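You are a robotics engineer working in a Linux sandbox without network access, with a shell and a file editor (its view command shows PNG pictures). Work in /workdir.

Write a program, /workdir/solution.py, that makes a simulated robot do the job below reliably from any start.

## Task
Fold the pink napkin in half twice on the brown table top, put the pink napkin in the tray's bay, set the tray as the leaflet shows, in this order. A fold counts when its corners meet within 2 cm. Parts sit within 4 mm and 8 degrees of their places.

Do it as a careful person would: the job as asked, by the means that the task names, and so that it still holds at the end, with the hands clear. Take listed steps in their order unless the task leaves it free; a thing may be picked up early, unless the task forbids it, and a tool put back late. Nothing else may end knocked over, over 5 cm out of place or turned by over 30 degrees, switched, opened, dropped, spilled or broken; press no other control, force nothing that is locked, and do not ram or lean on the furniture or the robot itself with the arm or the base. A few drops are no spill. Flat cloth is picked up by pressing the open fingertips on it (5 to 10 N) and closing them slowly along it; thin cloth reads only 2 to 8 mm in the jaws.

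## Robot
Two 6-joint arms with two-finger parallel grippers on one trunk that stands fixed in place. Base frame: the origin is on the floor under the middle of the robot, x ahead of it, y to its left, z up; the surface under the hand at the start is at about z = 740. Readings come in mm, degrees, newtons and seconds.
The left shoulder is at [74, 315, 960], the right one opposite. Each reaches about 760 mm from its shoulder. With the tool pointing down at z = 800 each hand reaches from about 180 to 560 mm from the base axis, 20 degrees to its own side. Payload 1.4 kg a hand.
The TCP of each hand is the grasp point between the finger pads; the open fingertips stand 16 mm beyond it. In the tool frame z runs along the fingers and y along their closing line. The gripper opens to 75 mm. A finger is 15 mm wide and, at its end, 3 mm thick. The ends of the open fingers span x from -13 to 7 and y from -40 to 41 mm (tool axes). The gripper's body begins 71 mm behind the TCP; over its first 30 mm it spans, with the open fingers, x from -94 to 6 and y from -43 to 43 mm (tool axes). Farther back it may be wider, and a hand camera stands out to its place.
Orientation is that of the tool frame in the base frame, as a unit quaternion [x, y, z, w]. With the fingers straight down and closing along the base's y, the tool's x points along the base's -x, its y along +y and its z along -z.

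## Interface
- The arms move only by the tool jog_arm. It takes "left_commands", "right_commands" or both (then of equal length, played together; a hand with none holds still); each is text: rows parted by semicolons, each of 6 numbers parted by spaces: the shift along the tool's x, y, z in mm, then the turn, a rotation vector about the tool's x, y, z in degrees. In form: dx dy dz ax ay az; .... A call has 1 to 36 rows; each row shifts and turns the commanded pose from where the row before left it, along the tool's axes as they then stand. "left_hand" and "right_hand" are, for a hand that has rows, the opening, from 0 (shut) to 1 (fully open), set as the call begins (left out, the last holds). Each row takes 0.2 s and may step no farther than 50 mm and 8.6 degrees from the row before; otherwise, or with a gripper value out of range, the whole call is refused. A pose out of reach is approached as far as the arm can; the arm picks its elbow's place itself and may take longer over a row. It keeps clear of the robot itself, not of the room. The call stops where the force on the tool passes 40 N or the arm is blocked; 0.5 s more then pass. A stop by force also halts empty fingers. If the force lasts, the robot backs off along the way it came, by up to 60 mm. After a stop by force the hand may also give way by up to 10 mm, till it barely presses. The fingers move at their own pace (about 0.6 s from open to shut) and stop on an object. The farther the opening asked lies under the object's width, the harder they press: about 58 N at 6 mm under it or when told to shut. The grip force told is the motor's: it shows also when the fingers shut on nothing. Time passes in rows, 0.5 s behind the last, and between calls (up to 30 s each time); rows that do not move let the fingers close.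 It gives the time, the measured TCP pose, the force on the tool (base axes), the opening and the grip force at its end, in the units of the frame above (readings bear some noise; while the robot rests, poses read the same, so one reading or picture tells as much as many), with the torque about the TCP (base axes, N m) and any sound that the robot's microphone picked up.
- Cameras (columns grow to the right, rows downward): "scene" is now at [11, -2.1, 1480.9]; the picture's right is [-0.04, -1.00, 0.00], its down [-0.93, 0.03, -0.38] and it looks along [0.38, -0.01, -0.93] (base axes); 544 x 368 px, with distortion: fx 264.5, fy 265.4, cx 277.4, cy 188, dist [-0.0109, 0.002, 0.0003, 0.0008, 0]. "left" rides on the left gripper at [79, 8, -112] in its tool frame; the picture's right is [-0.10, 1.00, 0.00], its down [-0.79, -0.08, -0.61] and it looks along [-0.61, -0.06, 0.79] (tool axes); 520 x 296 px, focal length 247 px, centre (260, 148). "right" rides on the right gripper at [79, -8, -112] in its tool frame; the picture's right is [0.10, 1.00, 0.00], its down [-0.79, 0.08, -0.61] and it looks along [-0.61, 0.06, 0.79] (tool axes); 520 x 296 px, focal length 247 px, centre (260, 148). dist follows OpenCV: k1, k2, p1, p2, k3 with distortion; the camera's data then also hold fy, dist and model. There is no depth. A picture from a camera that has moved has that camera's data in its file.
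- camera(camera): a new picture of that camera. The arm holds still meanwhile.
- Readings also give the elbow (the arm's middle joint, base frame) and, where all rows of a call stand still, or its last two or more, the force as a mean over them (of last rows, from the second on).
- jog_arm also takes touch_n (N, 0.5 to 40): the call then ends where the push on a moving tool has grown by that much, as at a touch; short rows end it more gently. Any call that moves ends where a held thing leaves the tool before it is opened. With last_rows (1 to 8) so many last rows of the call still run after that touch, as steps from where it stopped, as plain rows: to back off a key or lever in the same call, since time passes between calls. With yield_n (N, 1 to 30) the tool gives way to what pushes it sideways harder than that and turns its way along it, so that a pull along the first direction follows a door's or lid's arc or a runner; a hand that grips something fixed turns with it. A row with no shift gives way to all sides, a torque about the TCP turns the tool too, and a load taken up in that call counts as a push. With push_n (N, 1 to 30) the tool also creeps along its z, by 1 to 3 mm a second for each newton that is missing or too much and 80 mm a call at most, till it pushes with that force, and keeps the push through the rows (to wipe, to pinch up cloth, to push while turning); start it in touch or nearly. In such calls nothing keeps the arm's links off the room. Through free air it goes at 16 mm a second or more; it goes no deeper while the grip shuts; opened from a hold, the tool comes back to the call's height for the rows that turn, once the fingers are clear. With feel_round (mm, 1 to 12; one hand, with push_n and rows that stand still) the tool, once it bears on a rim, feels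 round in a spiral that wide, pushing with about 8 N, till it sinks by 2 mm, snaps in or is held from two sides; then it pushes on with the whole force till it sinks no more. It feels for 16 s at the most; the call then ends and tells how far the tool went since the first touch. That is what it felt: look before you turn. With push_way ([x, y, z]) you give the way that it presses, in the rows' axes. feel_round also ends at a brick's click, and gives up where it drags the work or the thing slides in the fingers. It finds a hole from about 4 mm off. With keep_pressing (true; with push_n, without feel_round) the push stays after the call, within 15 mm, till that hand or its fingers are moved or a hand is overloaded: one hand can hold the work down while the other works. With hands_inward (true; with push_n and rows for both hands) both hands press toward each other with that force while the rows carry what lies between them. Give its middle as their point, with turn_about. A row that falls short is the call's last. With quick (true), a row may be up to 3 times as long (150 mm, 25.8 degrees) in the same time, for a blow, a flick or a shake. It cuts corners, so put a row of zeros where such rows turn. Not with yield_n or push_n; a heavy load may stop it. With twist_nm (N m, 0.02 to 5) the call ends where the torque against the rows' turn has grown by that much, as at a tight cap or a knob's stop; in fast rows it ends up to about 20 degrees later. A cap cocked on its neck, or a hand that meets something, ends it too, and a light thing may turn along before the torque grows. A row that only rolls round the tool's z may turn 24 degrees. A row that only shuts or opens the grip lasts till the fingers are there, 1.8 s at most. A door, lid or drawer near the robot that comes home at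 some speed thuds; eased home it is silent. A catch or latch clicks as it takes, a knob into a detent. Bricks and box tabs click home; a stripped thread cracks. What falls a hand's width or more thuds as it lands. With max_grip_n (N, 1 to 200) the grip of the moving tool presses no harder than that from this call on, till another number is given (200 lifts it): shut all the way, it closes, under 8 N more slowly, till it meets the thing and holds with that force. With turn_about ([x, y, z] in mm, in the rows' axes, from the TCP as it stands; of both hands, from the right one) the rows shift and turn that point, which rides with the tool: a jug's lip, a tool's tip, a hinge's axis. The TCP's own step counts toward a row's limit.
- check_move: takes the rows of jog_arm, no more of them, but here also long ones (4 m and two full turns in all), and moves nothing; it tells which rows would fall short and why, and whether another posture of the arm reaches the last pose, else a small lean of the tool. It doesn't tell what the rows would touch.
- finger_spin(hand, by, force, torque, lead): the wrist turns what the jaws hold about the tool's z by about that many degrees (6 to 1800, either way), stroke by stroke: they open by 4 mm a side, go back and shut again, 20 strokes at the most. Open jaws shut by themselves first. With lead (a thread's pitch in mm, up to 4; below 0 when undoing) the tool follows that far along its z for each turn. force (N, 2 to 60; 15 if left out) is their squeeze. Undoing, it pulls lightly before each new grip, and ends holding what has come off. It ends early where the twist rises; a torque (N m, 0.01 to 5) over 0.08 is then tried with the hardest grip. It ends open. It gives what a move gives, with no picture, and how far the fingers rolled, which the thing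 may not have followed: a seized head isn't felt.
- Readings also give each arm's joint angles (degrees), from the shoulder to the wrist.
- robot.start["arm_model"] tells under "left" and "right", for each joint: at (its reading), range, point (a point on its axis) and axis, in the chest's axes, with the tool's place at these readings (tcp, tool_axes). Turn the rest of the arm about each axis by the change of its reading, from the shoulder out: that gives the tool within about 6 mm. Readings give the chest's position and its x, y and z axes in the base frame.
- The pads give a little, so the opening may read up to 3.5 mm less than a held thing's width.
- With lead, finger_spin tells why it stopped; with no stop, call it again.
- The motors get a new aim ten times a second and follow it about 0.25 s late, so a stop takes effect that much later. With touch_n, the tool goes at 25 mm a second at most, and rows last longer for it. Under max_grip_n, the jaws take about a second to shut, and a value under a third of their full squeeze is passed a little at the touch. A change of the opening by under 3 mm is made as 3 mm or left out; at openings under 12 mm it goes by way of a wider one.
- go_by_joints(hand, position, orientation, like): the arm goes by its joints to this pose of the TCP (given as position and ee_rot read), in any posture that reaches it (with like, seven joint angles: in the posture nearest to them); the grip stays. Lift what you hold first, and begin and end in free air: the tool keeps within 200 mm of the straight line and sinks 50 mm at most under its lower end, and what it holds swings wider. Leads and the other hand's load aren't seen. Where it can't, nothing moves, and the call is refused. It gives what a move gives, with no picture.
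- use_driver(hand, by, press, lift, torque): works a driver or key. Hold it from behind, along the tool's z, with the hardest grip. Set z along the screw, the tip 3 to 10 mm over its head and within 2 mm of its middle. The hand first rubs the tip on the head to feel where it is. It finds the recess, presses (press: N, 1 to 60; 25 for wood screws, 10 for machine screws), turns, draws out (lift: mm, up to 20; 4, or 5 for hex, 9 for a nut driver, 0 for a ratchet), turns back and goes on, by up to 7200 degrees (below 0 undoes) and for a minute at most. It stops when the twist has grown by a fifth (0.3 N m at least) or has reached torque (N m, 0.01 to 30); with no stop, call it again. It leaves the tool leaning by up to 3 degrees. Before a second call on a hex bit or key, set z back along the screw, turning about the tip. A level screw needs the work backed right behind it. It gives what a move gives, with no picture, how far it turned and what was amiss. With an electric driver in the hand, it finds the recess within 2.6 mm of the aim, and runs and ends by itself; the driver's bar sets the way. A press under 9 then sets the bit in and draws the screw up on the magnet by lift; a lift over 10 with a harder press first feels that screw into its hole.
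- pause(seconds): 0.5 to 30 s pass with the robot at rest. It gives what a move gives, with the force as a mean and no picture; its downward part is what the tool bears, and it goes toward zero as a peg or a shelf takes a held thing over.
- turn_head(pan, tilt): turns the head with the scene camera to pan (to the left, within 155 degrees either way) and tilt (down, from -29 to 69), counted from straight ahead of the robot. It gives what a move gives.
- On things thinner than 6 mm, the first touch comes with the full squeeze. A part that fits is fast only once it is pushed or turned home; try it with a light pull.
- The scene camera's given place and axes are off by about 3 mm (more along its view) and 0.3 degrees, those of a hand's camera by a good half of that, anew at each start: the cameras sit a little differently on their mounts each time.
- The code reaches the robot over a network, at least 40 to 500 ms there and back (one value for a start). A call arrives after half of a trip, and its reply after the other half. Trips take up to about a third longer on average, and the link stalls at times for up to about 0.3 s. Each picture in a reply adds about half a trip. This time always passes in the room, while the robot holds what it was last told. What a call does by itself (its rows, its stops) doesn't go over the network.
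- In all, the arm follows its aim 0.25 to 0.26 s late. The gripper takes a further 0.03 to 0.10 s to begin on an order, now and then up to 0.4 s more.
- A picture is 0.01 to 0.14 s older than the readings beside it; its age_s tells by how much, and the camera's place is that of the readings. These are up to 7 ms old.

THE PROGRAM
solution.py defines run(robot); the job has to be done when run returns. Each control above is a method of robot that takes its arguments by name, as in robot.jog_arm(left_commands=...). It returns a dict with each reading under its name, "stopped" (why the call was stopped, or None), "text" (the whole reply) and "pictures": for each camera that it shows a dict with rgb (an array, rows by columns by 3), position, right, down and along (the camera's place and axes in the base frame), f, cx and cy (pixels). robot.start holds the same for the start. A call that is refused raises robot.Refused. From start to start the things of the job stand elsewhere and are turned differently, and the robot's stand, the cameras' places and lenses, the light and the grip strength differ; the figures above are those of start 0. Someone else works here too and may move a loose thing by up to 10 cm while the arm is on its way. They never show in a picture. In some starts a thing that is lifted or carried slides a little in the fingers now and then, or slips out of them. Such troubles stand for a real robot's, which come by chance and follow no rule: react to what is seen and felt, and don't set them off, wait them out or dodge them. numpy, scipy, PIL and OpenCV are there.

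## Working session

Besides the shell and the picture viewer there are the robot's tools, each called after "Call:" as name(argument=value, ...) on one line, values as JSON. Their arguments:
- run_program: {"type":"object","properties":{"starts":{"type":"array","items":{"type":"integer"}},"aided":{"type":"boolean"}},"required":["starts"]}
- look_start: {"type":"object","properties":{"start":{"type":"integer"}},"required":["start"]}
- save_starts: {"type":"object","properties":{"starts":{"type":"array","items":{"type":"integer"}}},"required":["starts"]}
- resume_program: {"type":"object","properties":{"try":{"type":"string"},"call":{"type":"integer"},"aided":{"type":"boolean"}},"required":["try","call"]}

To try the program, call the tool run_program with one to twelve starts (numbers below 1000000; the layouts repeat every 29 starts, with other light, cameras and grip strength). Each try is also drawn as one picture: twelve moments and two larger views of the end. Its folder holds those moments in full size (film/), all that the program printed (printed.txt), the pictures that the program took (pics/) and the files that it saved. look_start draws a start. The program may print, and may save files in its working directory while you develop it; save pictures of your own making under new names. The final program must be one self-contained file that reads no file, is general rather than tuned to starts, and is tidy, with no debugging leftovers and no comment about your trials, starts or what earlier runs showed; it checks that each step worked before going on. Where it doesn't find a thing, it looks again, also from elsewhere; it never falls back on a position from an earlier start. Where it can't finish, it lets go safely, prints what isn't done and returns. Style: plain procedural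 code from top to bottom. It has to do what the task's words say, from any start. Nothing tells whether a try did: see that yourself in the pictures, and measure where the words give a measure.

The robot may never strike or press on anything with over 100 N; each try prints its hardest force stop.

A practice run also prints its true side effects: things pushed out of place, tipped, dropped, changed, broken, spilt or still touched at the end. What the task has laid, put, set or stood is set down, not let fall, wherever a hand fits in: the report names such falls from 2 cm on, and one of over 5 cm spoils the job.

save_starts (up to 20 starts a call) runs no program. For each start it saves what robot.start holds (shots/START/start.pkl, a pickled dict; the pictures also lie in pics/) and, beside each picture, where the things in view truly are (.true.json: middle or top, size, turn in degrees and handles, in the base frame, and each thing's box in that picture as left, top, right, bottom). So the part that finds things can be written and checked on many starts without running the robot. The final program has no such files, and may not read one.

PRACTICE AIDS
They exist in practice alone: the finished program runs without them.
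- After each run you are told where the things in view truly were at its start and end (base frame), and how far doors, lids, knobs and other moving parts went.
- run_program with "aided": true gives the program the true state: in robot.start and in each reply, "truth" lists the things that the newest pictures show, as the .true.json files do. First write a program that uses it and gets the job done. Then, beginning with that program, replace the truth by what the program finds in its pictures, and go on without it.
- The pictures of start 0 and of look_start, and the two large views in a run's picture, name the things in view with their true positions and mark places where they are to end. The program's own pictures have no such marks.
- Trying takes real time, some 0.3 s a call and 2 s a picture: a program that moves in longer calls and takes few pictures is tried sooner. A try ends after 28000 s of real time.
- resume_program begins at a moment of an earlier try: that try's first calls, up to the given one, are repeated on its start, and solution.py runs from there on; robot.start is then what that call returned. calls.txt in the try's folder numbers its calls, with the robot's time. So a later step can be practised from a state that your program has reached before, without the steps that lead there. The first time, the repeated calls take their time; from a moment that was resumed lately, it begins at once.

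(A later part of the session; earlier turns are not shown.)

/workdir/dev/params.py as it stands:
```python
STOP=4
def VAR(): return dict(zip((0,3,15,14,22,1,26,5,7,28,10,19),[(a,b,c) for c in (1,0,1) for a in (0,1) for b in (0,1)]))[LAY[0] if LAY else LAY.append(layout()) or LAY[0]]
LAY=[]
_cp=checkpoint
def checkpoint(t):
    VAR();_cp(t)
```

```bash
cd /workdir/dev; wc -l src/*.py; cat build.sh exp.sh; cat src/10_core.py
```

```text
  296 src/10_core.py
  207 src/20_plan.py
  194 src/30_vision.py
  123 src/34_find.py
  110 src/36_things.py
  192 src/38_survey.py
  421 src/40_napkin.py
  435 src/50_parts.py
  102 src/60_main.py
 2080 total
#!/bin/bash
# build.sh            -> final
# [CK="glob of checkpoints"] build.sh dev [exp]  -> with the logging wrapper (and an experiment)
cd /workdir/dev
cat src/*.py > lib.py
if [ "$1" = dev ]; then shift
  { cat lib.py; echo "CK=["; if [ -n "$CK" ]; then (cd ../runs; for f in $CK; do echo "'$(base64 -w0 $f)',"; done); fi; echo "]"; cat devwrap.py "$@"; } > ../solution.py
else grep -v '# DEV$' lib.py > ../solution.py; fi
python3 -m py_compile ../solution.py
#!/bin/bash
# exp.sh "ck glob" script "python lines"
cd /workdir/dev; echo "$3" > params.py; CK="$1" ./build.sh dev $2 params.py
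"""Fold the napkin twice, lay it in the tray's bay, then set the tray as the leaflet shows.

Lengths are in mm and angles in degrees. A pose is a 4 x 4 matrix in the base frame.
"""
from itertools import product
from types import SimpleNamespace as Record

import cv2
import numpy as np
from numpy.linalg import inv, norm
from scipy.ndimage import gaussian_filter1d, map_coordinates, maximum_filter1d
from scipy.optimize import least_squares
from scipy.spatial.transform import Rotation

TABLE = 740.0
SIDE = {'left': 1, 'right': -1}
OTHER = {'left': 'right', 'right': 'left'}
X, Y, Z = 0, 1, 2
UP = np.array([0.0, 0.0, 1.0])
JAWS = 75.0
FINGERTIP = np.array([0.0, 0.0, 16.0])
CAMERA = np.array([79.0, 0.0, -112.0])
JOINT_STIFFNESS = np.array([1.4, 1.4, 1.4, 0.19, 0.19, 0.19])  # N m a degree
JOINT_RANGE = np.array([[-148, 173], [-88, 118], [22, 175], [-88, 88], [2, 178], [-118, 118]])

ARM = {}
WORLD = Record(things=[], wood={}, bay_top=20.0, surveyed=False)


class Mishap(Exception):
    """A step has gone wrong."""


class Crowded(Mishap):
    """A step cannot be planned for lack of room."""


# ---------------------------------------------------------------- poses

def shift(by):
    by = np.asarray(by, float)
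    pose = np.zeros(by.shape[:-1] + (4, 4)) + np.eye(4)
    pose[..., :3, 3] = by
    return pose


def turn(axis, angle):
    angle = np.radians(angle)
    i, j = (axis + 1) % 3, (axis + 2) % 3
    pose = np.zeros(np.shape(angle) + (4, 4)) + np.eye(4)
    pose[..., i, i] = pose[..., j, j] = np.cos(angle)
    pose[..., j, i] = np.sin(angle)
    pose[..., i, j] = -np.sin(angle)
    return pose


def step_pose(step):
    """The pose of a shift and a rotation vector."""
    pose = shift(step[..., :3])
    pose[..., :3, :3] = Rotation.from_rotvec(np.radians(step[..., 3:])).as_matrix()
    return pose


def pose_step(pose):
    return np.r_[pose[:3, 3], np.degrees(Rotation.from_matrix(pose[:3, :3]).as_rotvec())]


def tool_pose(point, yaw, pitch, roll=0.0):
    """Fingers down, then swung forward by pitch toward the heading yaw."""
    return shift(point) @ turn(Z, yaw) @ turn(Y, 180 - np.asarray(pitch)) @ turn(Z, roll)


def place_of(pose):
    return pose[..., :3, 3]


def carried(pose, points):
    return points @ np.swapaxes(pose[..., :3, :3], -1, -2) + pose[..., None, :3, 3]


def raised(pose, height):
    return shift(height * UP) @ pose


def heading(vector):
    return np.degrees(np.arctan2(vector[..., 1], vector[..., 0]))


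def level(angle):
    angle = np.radians(angle)
    return np.stack([np.cos(angle), np.sin(angle), 0 * angle], -1)


def unit(vector):
    return vector / (norm(vector, axis=-1, keepdims=True) + 1e-9)


def line(start, end, pace=28.0, count=None):
    """Poses from start (left out) to end, pace mm or a fifth as many degrees apart."""
    step = pose_step(inv(start) @ end)
    count = count or int(max(norm(step[:3]), 5 * norm(step[3:])) / pace) + 1
    return start @ step_pose(np.outer(np.arange(1, count + 1) / count, step))


def lines(poses, pace=28.0):
    return np.concatenate([line(a, b, pace) for a, b in zip(poses, poses[1:])])


# ---------------------------------------------------------------- kinematics

def root(hand):
    return np.array([60.0, 300.0 * SIDE[hand], 960.0])


def chain(hand, joints):
    """Poses of elbow, wrist, knuckle and tool."""
    side, q = SIDE[hand], np.moveaxis(joints, -1, 0)
    shoulder = shift(root(hand)) @ turn(Z, -side * q[0]) @ shift([20, 0, 0])
    elbow = shoulder @ turn(Y, q[1]) @ shift([0, 0, 264])
    wrist = elbow @ turn(Y, q[2] - 90) @ shift([245, 0, 60])
    knuckle = wrist @ turn(Y, q[3]) @ shift([74, 0, 0])
    flange = knuckle @ turn(Z, side * (q[4] - 90)) @ turn(X, -side * q[5])
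    return elbow, wrist, knuckle, flange @ shift([166.3, 0, -44]) @ turn(Y, 90)


def joints_for(hand, pose):
    """Joint angles of a tool pose; out of reach, the elbow's angle leaves its range."""
    side = SIDE[hand]
    knuckle = place_of(pose @ shift([-44, 0, -166.3])) - root(hand)
    yaw = heading(knuckle)
    flange = turn(Z, -yaw) @ pose @ turn(Y, -90)
    swing = np.degrees(np.arcsin(np.clip(flange[..., 1, 0], -1, 1)))
    dip = np.arctan2(-flange[..., 2, 0], flange[..., 0, 0])
    roll = np.degrees(np.arctan2(-flange[..., 1, 2], flange[..., 1, 1]))
    out = norm(knuckle[..., :2], axis=-1) - 20 - 74 * np.cos(dip)
    up = knuckle[..., 2] + 74 * np.sin(dip)
    upper, fore, span = 264.0, np.hypot(245, 60), np.hypot(out, up)
    lift = np.arccos(np.clip((upper ** 2 + span ** 2 - fore ** 2) / (2 * upper * span), -1, 1))
    bend = np.arccos(np.clip((span ** 2 - upper ** 2 - fore ** 2) / (2 * upper * fore), -1, 1))
    shoulder = np.degrees(np.arctan2(out, up) - lift)
    elbow = np.degrees(bend + np.arctan2(60, 245))
    wrist = np.degrees(dip) - shoulder - elbow + 90
    return np.stack([-side * yaw, shoulder, elbow, wrist, 90 + side * swing, -side * roll], -1)


def motor_angles(hand, pose):
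    """What the motors read when the tool truly has this pose."""
    errors = ARM[hand].errors
    return joints_for(hand, shift(-errors[6:9]) @ pose) - errors[:6]


def true_pose(hand, joints, errors):
    return shift(errors[6:9]) @ chain(hand, joints + errors[:6])[-1]


def leeway(hand, pose):
    """The least angle that a joint has left to its limit."""
    joints = motor_angles(hand, pose)
    return np.minimum(joints - JOINT_RANGE[:, 0], JOINT_RANGE[:, 1] - joints).min(-1)


def bearing(hand, point):
    return heading(np.asarray(point) - root(hand))


def tool(hand):
    return true_pose(hand, ARM[hand].joints, ARM[hand].errors)


# ---------------------------------------------------------------- motion

def start_arms(reply):
    """errors: joint offsets, shift of the arm's root and shift of its camera on the mount.

    goal is the pose last wanted, and aim the pose commanded for it. The joints trail that by sag,
    and by play against their way. push is the force that the hand is to exert.
    """
    for hand in SIDE:
        ARM[hand] = Record(errors=np.zeros(12), sag=np.zeros(6), way=np.zeros(6), push=np.zeros(3),
                           load=None, play=np.array([0.25, 0.7, 0.5, 0.45, 0.45, 0.3]))
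    take_readings(reply)
    for hand, arm in ARM.items():
        arm.aim = arm.goal = chain(hand, arm.joints)[-1]


def take_readings(reply):
    for hand, arm in ARM.items():
        pose = shift(reply[hand + '_position'])
        pose[:3, :3] = Rotation.from_quat(reply[hand + '_ee_rot']).as_matrix()
        arm.joints = joints_for(hand, pose)
        arm.width = reply[hand + '_gripper_width']
        arm.squeeze = reply[hand + '_grasp_force']
        arm.force = np.array(reply[hand + '_ft_force'])
    return reply


def jog(rows, **options):
    for hand, steps in rows.items():
        options[hand + '_commands'] = ';'.join(' '.join('%.3f' % v for v in row) for row in steps)
    return take_readings(WORLD.robot.jog_arm(**options))


def lead_for(hand, joints, force):
    """How far the soft joints must be led for the load's foot or the fingertips to push with this force."""
    end = ARM[hand].load.pose if ARM[hand].load else shift(FINGERTIP)
    places = place_of(chain(hand, joints + 0.01 * np.eye(7, 6))[-1] @ end)
    return (places[:6] - places[6]) @ force / np.radians(10) / JOINT_STIFFNESS


def rows_for(hand, poses, onward):
    """Rows that take the tool through these poses, leading each joint by what it trails.

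    The way of each joint counts from where it is or, going onward, from its last goal.
    """
    arm, rows = ARM[hand], []
    before = motor_angles(hand, arm.goal) if onward else arm.joints
    arm.goal = poses[-1]
    for joints in motor_angles(hand, poses):
        arm.way = np.where(abs(joints - before) > 0.03, np.sign(joints - before), arm.way)
        lead = arm.sag + arm.play * arm.way + lead_for(hand, joints, arm.push)
        step = pose_step(inv(arm.aim) @ chain(hand, joints + lead)[-1])
        step = (step / max(1, norm(step[:3]) / 49, norm(step[3:]) / 8.4)).round(3)
        arm.aim = arm.aim @ step_pose(step)
        rows.append(step)
        before = joints
    return rows


def follow(paths, free=True, onward=False, **options):
    """Play a path for each hand. In free air, learn how far the joints trail."""
    count = max(len(path) for path in paths.values()) + 1
    paths = {hand: np.array(path)[np.minimum(np.arange(count), len(path) - 1)]
             for hand, path in paths.items()}
    for part in np.array_split(np.arange(count), (count + 35) // 36):
        reply = jog({hand: rows_for(hand, path[part], onward) for hand, path in paths.items()}, **options)
        short = 'out of reach' in reply['text']
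        for hand in paths:
            arm = ARM[hand]
            if reply['stopped']:
                arm.aim = chain(hand, arm.joints)[-1]
            elif short:
                dbg('SHORT', [l for l in reply['text'].split('\n') if 'out of reach' in l])  # DEV
                renew_aim(hand)
        for arm in ARM.values():
            if arm.load and not holds_load(arm):
                raise Mishap('the %s has slipped out' % arm.load.kind)
        if reply['stopped'] and (free or 'left the tool' in reply['stopped']):
            raise Mishap(reply['stopped'])
        if reply['stopped'] or short:
            return False
    for hand, path in paths.items():
        arm = ARM[hand]
        miss = np.clip(motor_angles(hand, path[-1]) - arm.joints, -2, 2) * free
        arm.sag = np.clip(arm.sag + 0.8 * miss, -5, 5)
        arm.play = np.clip(arm.play + 0.2 * np.clip(miss, -0.5, 0.5) * arm.way, 0.1, 1.3)
    return True


def holds_load(arm):
    return arm.width > max(1.5, 0.4 * arm.load.width)


def settle(goals, within=1.0):
    """Correct the hands until they read their goals."""
    for _ in range(4):
        misses = {hand: pose_step(inv(goal) @ tool(hand)) for hand, goal in goals.items()}
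        off = {hand: [goals[hand]] for hand, miss in misses.items()
               if max(norm(miss[:3]), 2.5 * norm(miss[3:])) > within}
        if not off or not follow(off):
            return


def glide(hand, goal, pace=28.0, within=None, **options):
    """Go straight to a pose."""
    done = follow({hand: line(tool(hand), goal, pace)}, **options)
    if done and within:
        settle({hand: goal}, within)
    return done


def open_to(hand, width, rows=3, **options):
    jog({hand: np.zeros((rows, 6))}, **{hand + '_hand': float(np.clip(width / JAWS, 0, 1))}, **options)


def renew_aim(hand):
    """Calls that press or stop change the commanded pose; set it anew, in free air."""
    arm = ARM[hand]
    aim = chain(hand, arm.joints)[-1]
    try:
        take_readings(WORLD.robot.go_by_joints(
            hand=hand, position=place_of(aim).tolist(), like=np.insert(arm.joints, 2, 0).tolist(),
            orientation=Rotation.from_matrix(aim[:3, :3]).as_quat().tolist()))
    except WORLD.robot.Refused:
        return
    arm.aim, arm.sag = aim, np.zeros(6)
```

```bash
cd /workdir/dev; cat src/40_napkin.py
```

```text
# ---------------------------------------------------------------- the napkin: what all steps share

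NAPKIN = 324.0
PINCH_WIDTH = 50.0


def flat_pose(point, yaw):
    return shift([point[0], point[1], TABLE]) @ turn(Z, yaw)


def napkin_outline():
    """Points on the napkin's outline, as far as the head camera sees it."""
    view = look('scene')
    return on_plane(view, napkin_edge(view), TABLE + 2)


def find_napkin():
    for _ in range(3):
        park_both()
        outline = napkin_outline()
        if len(outline) > 60:
            return outline
    raise Mishap('the napkin is not to be seen')


def expect_napkin(outline):
    """Make sure that the napkin still lies within this outline."""
    gaps = norm(napkin_outline()[:, None] - outline, axis=-1).min(1)
    dbg('still', len(gaps), np.percentile(gaps, 75) if len(gaps) else -1)  # DEV
    if len(gaps) > 30 and np.percentile(gaps, 75) > 10:
        raise Mishap('the napkin has been moved')


def edge_at(points, axis, way, low=-999, high=999):
    """Where an outline ends along an axis, going this way, between two values of the other axis."""
    reach = way * points[(points[:, 1 - axis] > low) & (points[:, 1 - axis] < high), axis]
    return way * np.median(reach[reach > np.percentile(reach, 97) - 14]) if len(reach) > 3 else np.nan


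def sure(*measures):
    if np.isnan(measures).any():
        raise Mishap('an edge of the napkin is not to be seen')
    return measures


def napkin_frame(outline):
    """The level pose in the middle of the near edge, with the napkin's depth and width."""
    frame = flat_pose(outline.mean(0), (cv2.minAreaRect(outline[:, :2].astype(np.float32))[2] + 45) % 90 - 45)
    for _ in range(2):
        local = carried(inv(frame), outline)
        right, left = (edge_at(local, Y, way) for way in (-1, 1))
        inner = (right + left) / 2
        nears = sure(edge_at(local, X, -1, right, inner), edge_at(local, X, -1, inner, left))
        skew = np.degrees(2 * (nears[0] - nears[1]) / (left - right))
        frame = frame @ shift([np.mean(nears), inner, 0]) @ turn(Z, skew)
    return frame, edge_at(carried(inv(frame), outline), X, 1), left - right


def tip_pose(point, yaw, pitch):
    """The tool pose whose fingertips touch down at this point."""
    pose = tool_pose(point, yaw, pitch)
    lean = (UP @ pose[..., :3, :3])[..., :1]
    return pose @ shift(np.array([1.5, 0, 0]) - FINGERTIP + np.clip(lean / 0.1, -1, 1) * [7.5, 0, 0])


def fingertips(hand):
    return place_of(tool(hand) @ shift(FINGERTIP - [1.5, 0, 0]))


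def leaning(pose, toward, angle):
    """The pose with the hand leant over toward a heading, about its fingertips."""
    tip = shift(place_of(pose @ shift(FINGERTIP))) @ turn(Z, toward)
    return tip @ turn(Y, angle) @ inv(tip) @ pose


def eased(hand, path):
    """The path with the hand leant toward its shoulder wherever the joints need that."""
    tilts, back = np.arange(0, 56, 4), bearing(hand, place_of(path)) + 180
    slack = np.minimum(leeway(hand, leaning(path, back, tilts[:, None])), 8)
    need = gaussian_filter1d(maximum_filter1d(tilts[slack.argmax(0)], 7).astype(float), 1.3)
    return leaning(path, back, need)


def room_for_both(paths, width=12):
    return min(clearance(hand, paths[hand][::2], width, table=20, other=paths[OTHER[hand]][::2]).min()
               for hand in SIDE)


def room_on_table(frame, low, high):
    """How far a patch keeps from the table's edge and from all that stands on the table."""
    points = carried(frame, np.array(list(product(*np.linspace(low, high, 12).T, [8]))))
    gaps = [gap_to_edge(points), gap_to_fittings(points)]
    return np.min(gaps + [gap_to_thing(thing, points) for thing in WORLD.things])


def approach(hand, pose, width, height=25):
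    reach_for(hand, raised(pose, height), 1.5, max_grip_n=200, **{hand + '_hand': width / JAWS})


def lift_off(hands, height=22):
    for hand in hands:
        ARM[hand].push = np.zeros(3)
    follow({hand: line(tool(hand), raised(tool(hand), height), count=5) for hand in hands}, free=False)
    for hand in hands:
        renew_aim(hand)


def expect_cloth(*hands):
    if not all(1.0 < ARM[hand].width < 14 for hand in hands):
        raise Mishap('the fingers have missed the napkin')


def draw_off(width, ways):
    """Open the fingers to this width and take them off the cloth by way of these shifts."""
    jog({hand: np.zeros((3, 6)) for hand in ways}, **{hand + '_hand': width / JAWS for hand in ways})
    follow({hand: lines([ARM[hand].goal] + [shift(by) @ ARM[hand].goal for by in way], 7)
            for hand, way in ways.items()})


# ---------------------------------------------------------------- turning it over, and the first fold

def pinch(grips, force=7):
    """Press the open fingertips on the cloth and close them along it."""
    follow({hand: line(tool(hand), raised(grip, 8), count=4) for hand, grip in grips.items()})
    follow({hand: line(raised(grip, 8), raised(grip, -2), count=4) for hand, grip in grips.items()}, free=False)
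    for hand in grips:
        ARM[hand].push = -force * UP
    follow({hand: [raised(grip, -2)] for hand, grip in grips.items()}, free=False)
    jog({hand: np.zeros((14, 6)) for hand in grips}, push_n=force, **{hand + '_hand': 0.0 for hand in grips})
    lift_off(grips, 12)
    r4('pinched')  # DEV
    expect_cloth(*grips)


def line_across(outline, row):
    """The level pose in the middle of the line this far from the near edge, and the line's length."""
    near, _, width = napkin_frame(outline)
    local, ends = carried(inv(near), outline), []
    for side in (1, -1):
        x = edge_at(local, X, -1, *sorted(side * (width / 2 - np.array([14, 50])))) + row
        ends.append(sure(x, edge_at(local, Y, side, x - 25, x + 25), 0))
    left, right = carried(near, np.array(ends))
    return flat_pose((left + right) / 2, heading(left - right) - 90), norm(left - right)


def lay_paths(start, end, width, keys, lean, pitches):
    """Paths that lift the napkin by a line across it and lay it down again, this line leading.

    The keys are (x from the end, height, rows) on the way.
    """
    paths = {}
    for (hand, side), pitch in zip(SIDE.items(), pitches):
        grip = tip_pose([0, side * (width / 2 - 11), 1], -90 * side, pitch)
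        held = leaning(shift([0, side * max(2, 160 - width / 2), 0]) @ grip, 180, lean)
        poses = [start @ raised(grip, 12)] + [end @ shift([x, 0, height]) @ held for x, height, _ in keys]
        legs = [line(*leg, count=key[2]) for *leg, key in zip(poses, poses[1:], keys)]
        paths[hand] = np.concatenate([[start @ grip], eased(hand, np.concatenate(legs))])
    return paths


def plan_lay(start, ends, width, keys_to, leans):
    """The paths to the first of these ends that leave the hands room."""
    choices = []
    for hand, side in SIDE.items():
        pitches = np.array([0, 10, 20, 30, -6, -14, -25, -35])
        grips = start @ tip_pose(np.tile([0, side * (width / 2 - 11), 1.0], (8, 1)), -90 * side, pitches)
        room = clearance(hand, grips, PINCH_WIDTH, table=20, other=parking_pose(OTHER[hand]))
        choices.append(pitches[(room > 7) & (leeway(hand, grips) > 4)])
    pairs = sorted(product(choices[0], choices[1][:2]), key=norm)
    for end, lean, pitches in product(ends[:8], leans, pairs):
        paths = lay_paths(start, end, width, keys_to(end), lean, pitches)
        if room_for_both(paths) > 7:
            dbg('lay', pose_step(end)[[0, 1, 5]], np.array(pitches), lean, keys_to(end)[1][0])  # DEV
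            return paths
    raise Crowded('the hands have no room beside the napkin')


def lift_and_lay(outline, paths, width, last_rows):
    """Before the last rows the hands stop, so that the napkin hangs still."""
    for hand, path in paths.items():
        approach(hand, path[0], width)
    expect_napkin(outline)
    pinch({hand: path[0] for hand, path in paths.items()})
    follow({hand: path[1:-last_rows] for hand, path in paths.items()})
    r4('hang')  # DEV
    follow({hand: path[-last_rows:] for hand, path in paths.items()})
    r4('laid')  # DEV


def places_to_lay(near, goal_x, low, high, rate):
    """Level poses in line with the napkin whose patch has room, the best rated first."""
    ends = [near @ shift([goal_x - near[0, 3] + x, y, 0]) @ turn(Z, yaw)
            for x, y, yaw in product(range(-40, 81, 20), range(-8, 25, 8), (0, -heading(near[:3, 0])))]
    rooms = np.array([room_on_table(end, low, high) for end in ends])
    rated = [(rate(end) + min(room, 15), end) for end, room in zip(ends, rooms) if room > -2]
    return [end for _, end in sorted(rated, key=lambda entry: -entry[0])]


def turn_napkin_over(attempt):
    """Its corners nest best when the folds are made from its other side."""
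    outline = find_napkin()
    start, width = line_across(outline, FLIPROW)
    hang = NAPKIN - FLIPROW - PINCH_WIDTH / 2
    goal_x = max(WORLD.table[0] - TABLE_HALF[0] + 22 + hang, 520)
    dbg('line', pose_step(start)[[0, 1, 5]], width)  # DEV

    def keys_to(end):
        return ((start[0, 3] - end[0, 3] + 80, hang + 45, 20), (-hang - 50, hang + 45, 10),
                (-hang - 35, hang + 10, 6), (-40, 14, 27), (0, 7, 6))

    ends = places_to_lay(start, goal_x, (-hang - 5, -width / 2), (22, width / 2),
                         lambda end: -0.2 * abs(end[0, 3] - goal_x))
    lift_and_lay(outline, plan_lay(start, ends, width - 4 * (attempt % 3), keys_to, (0, 15, 30)), PINCH_WIDTH, 33)
    draw_off(16, {hand: ([12, 0, 3], [12, 0, 48]) for hand in SIDE})


def first_fold(attempt):
    outline = find_napkin()
    start, width = line_across(outline, NAPKIN / 2)
    dbg('line', pose_step(start)[[0, 1, 5]], width, 'depth', napkin_frame(outline)[1])  # DEV

    def keys_to(end):
        trail = np.clip(WORLD.leaflet[0, 3] - end[0, 3] - 5, 165, 220)
        return ((start[0, 3] - end[0, 3], 185, 12), (trail, 176, 10), (0.88 * trail, 160, 5), (0.72 * trail, 147, 5), (0.42 * trail, 80, 9), (0, 7, 15))

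    def rate(end):
        return min(hold_room(end @ shift([-10, -width / 2, 0])), 14) - 0.1 * abs(end[0, 3] - 385)

    ends = places_to_lay(start, 380, (-14, -width / 2), (NAPKIN / 2, width / 2), rate)
    paths = plan_lay(start, ends, width - 4 * (attempt % 3), keys_to, (30, 15))
    lift_and_lay(outline, paths, PINCH_WIDTH - 10 * (attempt % 2), 34)
    draw_off(16, {hand: ([-30, 0, 3], [-30, 0, 48]) for hand in SIDE})


# ---------------------------------------------------------------- the second fold

# Where the hands take the strip, from the right end of its crease: (across, along).
CREASE_HOLD, CORNER_HOLD = np.array([16.0, 36, 0]), np.array([126.0, 20, 0])


def scoop_pose(point, yaw, lean, width, swing=0):
    """The hand on its side, with its lower fingertip at this point."""
    pose = tool_pose(point, yaw, lean, 90) @ turn(Y, swing) @ shift([1.5, width / 2, -16])
    return raised(pose, point[2] - carried(pose, finger_points(width, -1))[:, 2].min())


def hold_poses(strip):
    """Where the left hand scoops the crease, and where the right one goes under the end and stops."""
    return (strip @ scoop_pose(CREASE_HOLD, -20, 40, 30),
            strip @ scoop_pose([55, CORNER_HOLD[1] + 8, 0], 102, 40, 50, -15),
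            strip @ scoop_pose(CORNER_HOLD, 102, 40, 50, -15))


def hold_room(strip):
    crease, entry, corner = hold_poses(strip)
    left = np.array([shift(-30 * strip[:3, 0]) @ crease, crease])
    right = np.array([shift(-30 * strip[:3, 1] + 8 * UP) @ entry, corner])
    return min(clearance(hand, poses, 40, table=20, other=parking_pose(OTHER[hand])).min()
               for hand, poses in zip(SIDE, (left, right)))


def feel_table(hand, pose):
    """Touch down at a pose on the table. Gives how much higher the table seems there."""
    follow({hand: line(tool(hand), raised(pose, -10), count=8)}, free=False)
    return carried(tool(hand), finger_points(ARM[hand].width, -1))[:, 2].min() - TABLE


def slide_to(hand, goal):
    """Slide a fingertip along the table, making up for what friction holds it back."""
    aim, path = goal, line(tool(hand), goal, 5)
    for _ in range(4):
        jammed = not follow({hand: path}, free=False)
        miss = np.minimum(place_of(goal - tool(hand)), [99, 99, 0])
        dbg('  slide', miss, ARM[hand].force)  # DEV
        if norm(miss) < 2.5:
            return
        aim = raised(goal, 1.5) if jammed else shift(np.clip(0.7 * miss, -6, 6)) @ aim
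        path = [aim]


def clamp(hand, pose, width, ahead=0 * UP):
    """Bring the upper finger down on what lies on the lower one, going ahead so as not to drag it back."""
    end = shift(ahead) @ pose @ shift([0, 6 - width / 2, 0])
    follow({hand: line(pose, end, count=3)}, free=False, **{hand + '_hand': 12 / JAWS})
    open_to(hand, 0, 4)
    expect_cloth(hand)


def scoop(hand, pose, width, run_up, ahead=0.0):
    """Slide the lower finger under a crease and take it."""
    pose = raised(pose, feel_table(hand, shift(-run_up) @ pose) + 2)
    slide_to(hand, pose)
    clamp(hand, raised(pose, 1), width, ahead * unit(run_up))


def take_strip_end(outline, strip):
    """The left hand lifts the crease, so that the right one gets under both layers of the end."""
    across, along = strip[:3, 0], strip[:3, 1]
    crease, entry, corner = hold_poses(strip)
    approach('left', shift(-30 * across) @ crease, 30, 18)
    expect_napkin(outline)
    scoop('left', crease, 30, 30 * across)
    r4('crease')  # DEV
    held = tool('left')
    glide('left', shift(42 * UP + 12 * along + 10 * across) @ leaning(held, heading(along), 30), 8)
    start = shift(-32 * along + 8 * UP) @ entry
    approach('right', start, 50)
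    follow({'right': lines([tool('right'), start, raised(entry, 3)], 7)})
    height = feel_table('right', entry) + 2
    glide('right', raised(entry, height), 6)
    follow({'right': line(tool('right'), raised(corner, height), count=16),
            'left': line(tool('left'), raised(held, 4), count=16)})
    clamp('right', raised(corner, height), 50)
    r4('corner')  # DEV


def carry_paths(yaw, goals):
    """Arcs over the strip's middle. The left hand rolls, as when turning a page."""
    angles = np.linspace(0, np.pi, 37)[1:]
    shares, paths = 0.35 * (1 - np.cos(angles)) + 0.3 * angles / np.pi, {}
    for hand, goal in goals.items():
        start = fingertips(hand)
        height = ARC * norm(goal - start) / 2 - 20
        points = start + np.outer(shares, goal - start) + np.outer(height * np.sin(angles), UP)
        if hand == 'left':
            turned = np.clip((angles / np.pi - 0.05) / 0.8, 0, 1)
            poses = tool_pose(points, yaw - 20 + 8 * turned, 40 + 15 * np.sin(angles), 90 - 165 * turned)
        else:
            poses = tool_pose(points, yaw + 102, 40 - 25 * shares, 90) @ turn(Y, -15)
        paths[hand] = eased(hand, poses @ shift([1.5, 0, 0] - FINGERTIP))
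    return paths


def second_fold(attempt):
    CORNER_HOLD[:2] = ((126, 20), (135, 14))[VAR()[1]]
    outline = find_napkin()
    near = napkin_frame(outline)[0]
    local = carried(inv(near), outline)
    right, left = sure(*(edge_at(local, Y, way, 40, 140) for way in (-1, 1)))
    crease, far = sure(*(edge_at(local, X, way, right + 15, right + 60) for way in (-1, 1)))
    strip = near @ shift([crease - 4, right, 0])
    dbg('strip', pose_step(strip)[[0, 1, 5]], 'size', far - crease, left - right, 'c', carried(inv(strip), C())[:, :2].ravel().astype(int))  # DEV
    take_strip_end(outline, strip)
    holds = {hand: carried(inv(strip), fingertips(hand)[None])[0] for hand in SIDE}

    # Pull the strip taut and toward the right arm, then see where its other end has got to.
    pull = np.clip(strip[1, 3] + NAPKIN - 110, 22, 110)
    follow({hand: lines([tool(hand), raised(tool(hand), 25), shift(35 * UP - (pull + more) * strip[:3, 1]) @ tool(hand)], 7)
            for hand, more in zip(SIDE, (0, 10))})
    expect_cloth(*SIDE)
    local, end = carried(inv(strip), napkin_outline()), left - right - pull - 13
    seen = edge_at(local, Y, 1, 100, 150) - 4, edge_at(local, X, 1, end - 70, end - 15)
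    dbg('end', np.array(seen), 'guess', end, 'c', carried(inv(strip), C())[:, :2].ravel().astype(int), 'holds', holds['left'][:2], holds['right'][:2])  # DEV
    end = (seen[0] + end) / 2 if abs(seen[0] - end) < 12 else end
    side = seen[1] - (far - crease + 4) if abs(seen[1] - NAPKIN / 2) < 45 else 0

    goals = carried(strip, np.array([[side + CREASE_HOLD[0], end - CREASE_HOLD[1] - NSHORT, 26],
                                     [side + CORNER_HOLD[0] + FSIDE, end - CORNER_HOLD[1] - FSHORT, 12]]))
    follow(carry_paths(heading(strip[:3, 0]), dict(zip(SIDE, goals))))
    across, along = strip[:3, 0], strip[:3, 1]
    r4('landed')  # DEV
    dbg('tips', I(fingertips('right') - C()[0]), I(fingertips('left') - C()[0]), 'var', VAR())  # DEV
    draw_off(14, {'left': (-32 * across + 8 * UP, -36 * across + 50 * UP)})
    look('left')
    peek('left', fingertips('right') + 20 * along, 0, 15, distance=250, room=25, slant=22)
    r4('alone')  # DEV
    if VAR()[0] == 0:
        draw_off(24, {'right': (11 * UP, 50 * UP)})
    elif VAR()[0] == 1:
        there = ARM['right'].goal
        for k in (1, 2):
            follow({'right': [there @ shift([0, 7.5 * k, 0])]}, right_hand=(2 + 15 * k) / JAWS)
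        r4('opened')
        there = ARM['right'].goal
        follow({'right': lines([there, raised(there, 14), shift(45 * UP + 15 * along) @ there], 7)})
    look('left'), look('right')


# ---------------------------------------------------------------- into the bay

BAY_X = -35.0


def drag_path(grip, goal):
    """Low over the tray's wall, so that the napkin trails flat behind its crease."""
    way = unit(place_of(goal - grip) * [1, 1, 0])
    keys = [grip, shift(36 * UP + 30 * way) @ grip, shift((36 - TRAY_FLOOR) * UP - 50 * way) @ goal, goal]
    return eased('right', lines(keys, 9))


def put_napkin_in_bay(attempt):
    """The left hand holds the napkin down while the right one scoops its crease."""
    outline = find_napkin()
    find_tray_again(look('scene'))
    frame = flat_pose(outline.mean(0), heading(WORLD.tray[:3, 0]))
    local = carried(inv(frame), outline)
    near, far = (edge_at(local, X, way) for way in (-1, 1))
    crease = frame @ shift(sure((near + far) / 2, edge_at(local, Y, -1, near + 50, far - 50), 0))
    dbg('quarter', place_of(crease), far - near, edge_at(local, Y, 1) - edge_at(local, Y, -1))  # DEV
    anchor, grip = crease @ tip_pose([0, 95, 0], -90, 25), crease @ scoop_pose([0, 20, 0], 90, 40, 50)
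    approach('left', anchor, 0, 40)
    approach('right', shift(-36 * crease[:3, 1]) @ grip, 50, 18)
    expect_napkin(outline)
    follow({'left': line(tool('left'), raised(anchor, 4), 6)}, free=False)
    ARM['left'].push = -3 * UP
    follow({'left': [raised(anchor, 4)]}, free=False)
    scoop('right', shift(-6 * VAR()[2] * crease[:3, 1]) @ grip, 50, (36 - 6 * VAR()[2]) * crease[:3, 1], 12 * VAR()[2])
    r4('scooped')  # DEV
    lift_off(['left'], 50)
    goal = WORLD.tray @ shift([BAY_X, -85, TRAY_FLOOR + 3]) @ inv(crease) @ grip @ shift([0, -19, 0])
    follow({'right': drag_path(tool('right'), goal)})
    r4('there')  # DEV
    open_to('right', 16)
    away, there = -crease[:3, 1], ARM['right'].goal
    follow({'right': eased('right', lines([there, shift(24 * away + 8 * UP) @ there, shift(30 * away + 60 * UP) @ there], 6))})
    WORLD.bay_top = 36.0


FLIPROW, ARC, NSHORT, FSHORT, FSIDE = 48, 0.7, 14, 18, 5
```

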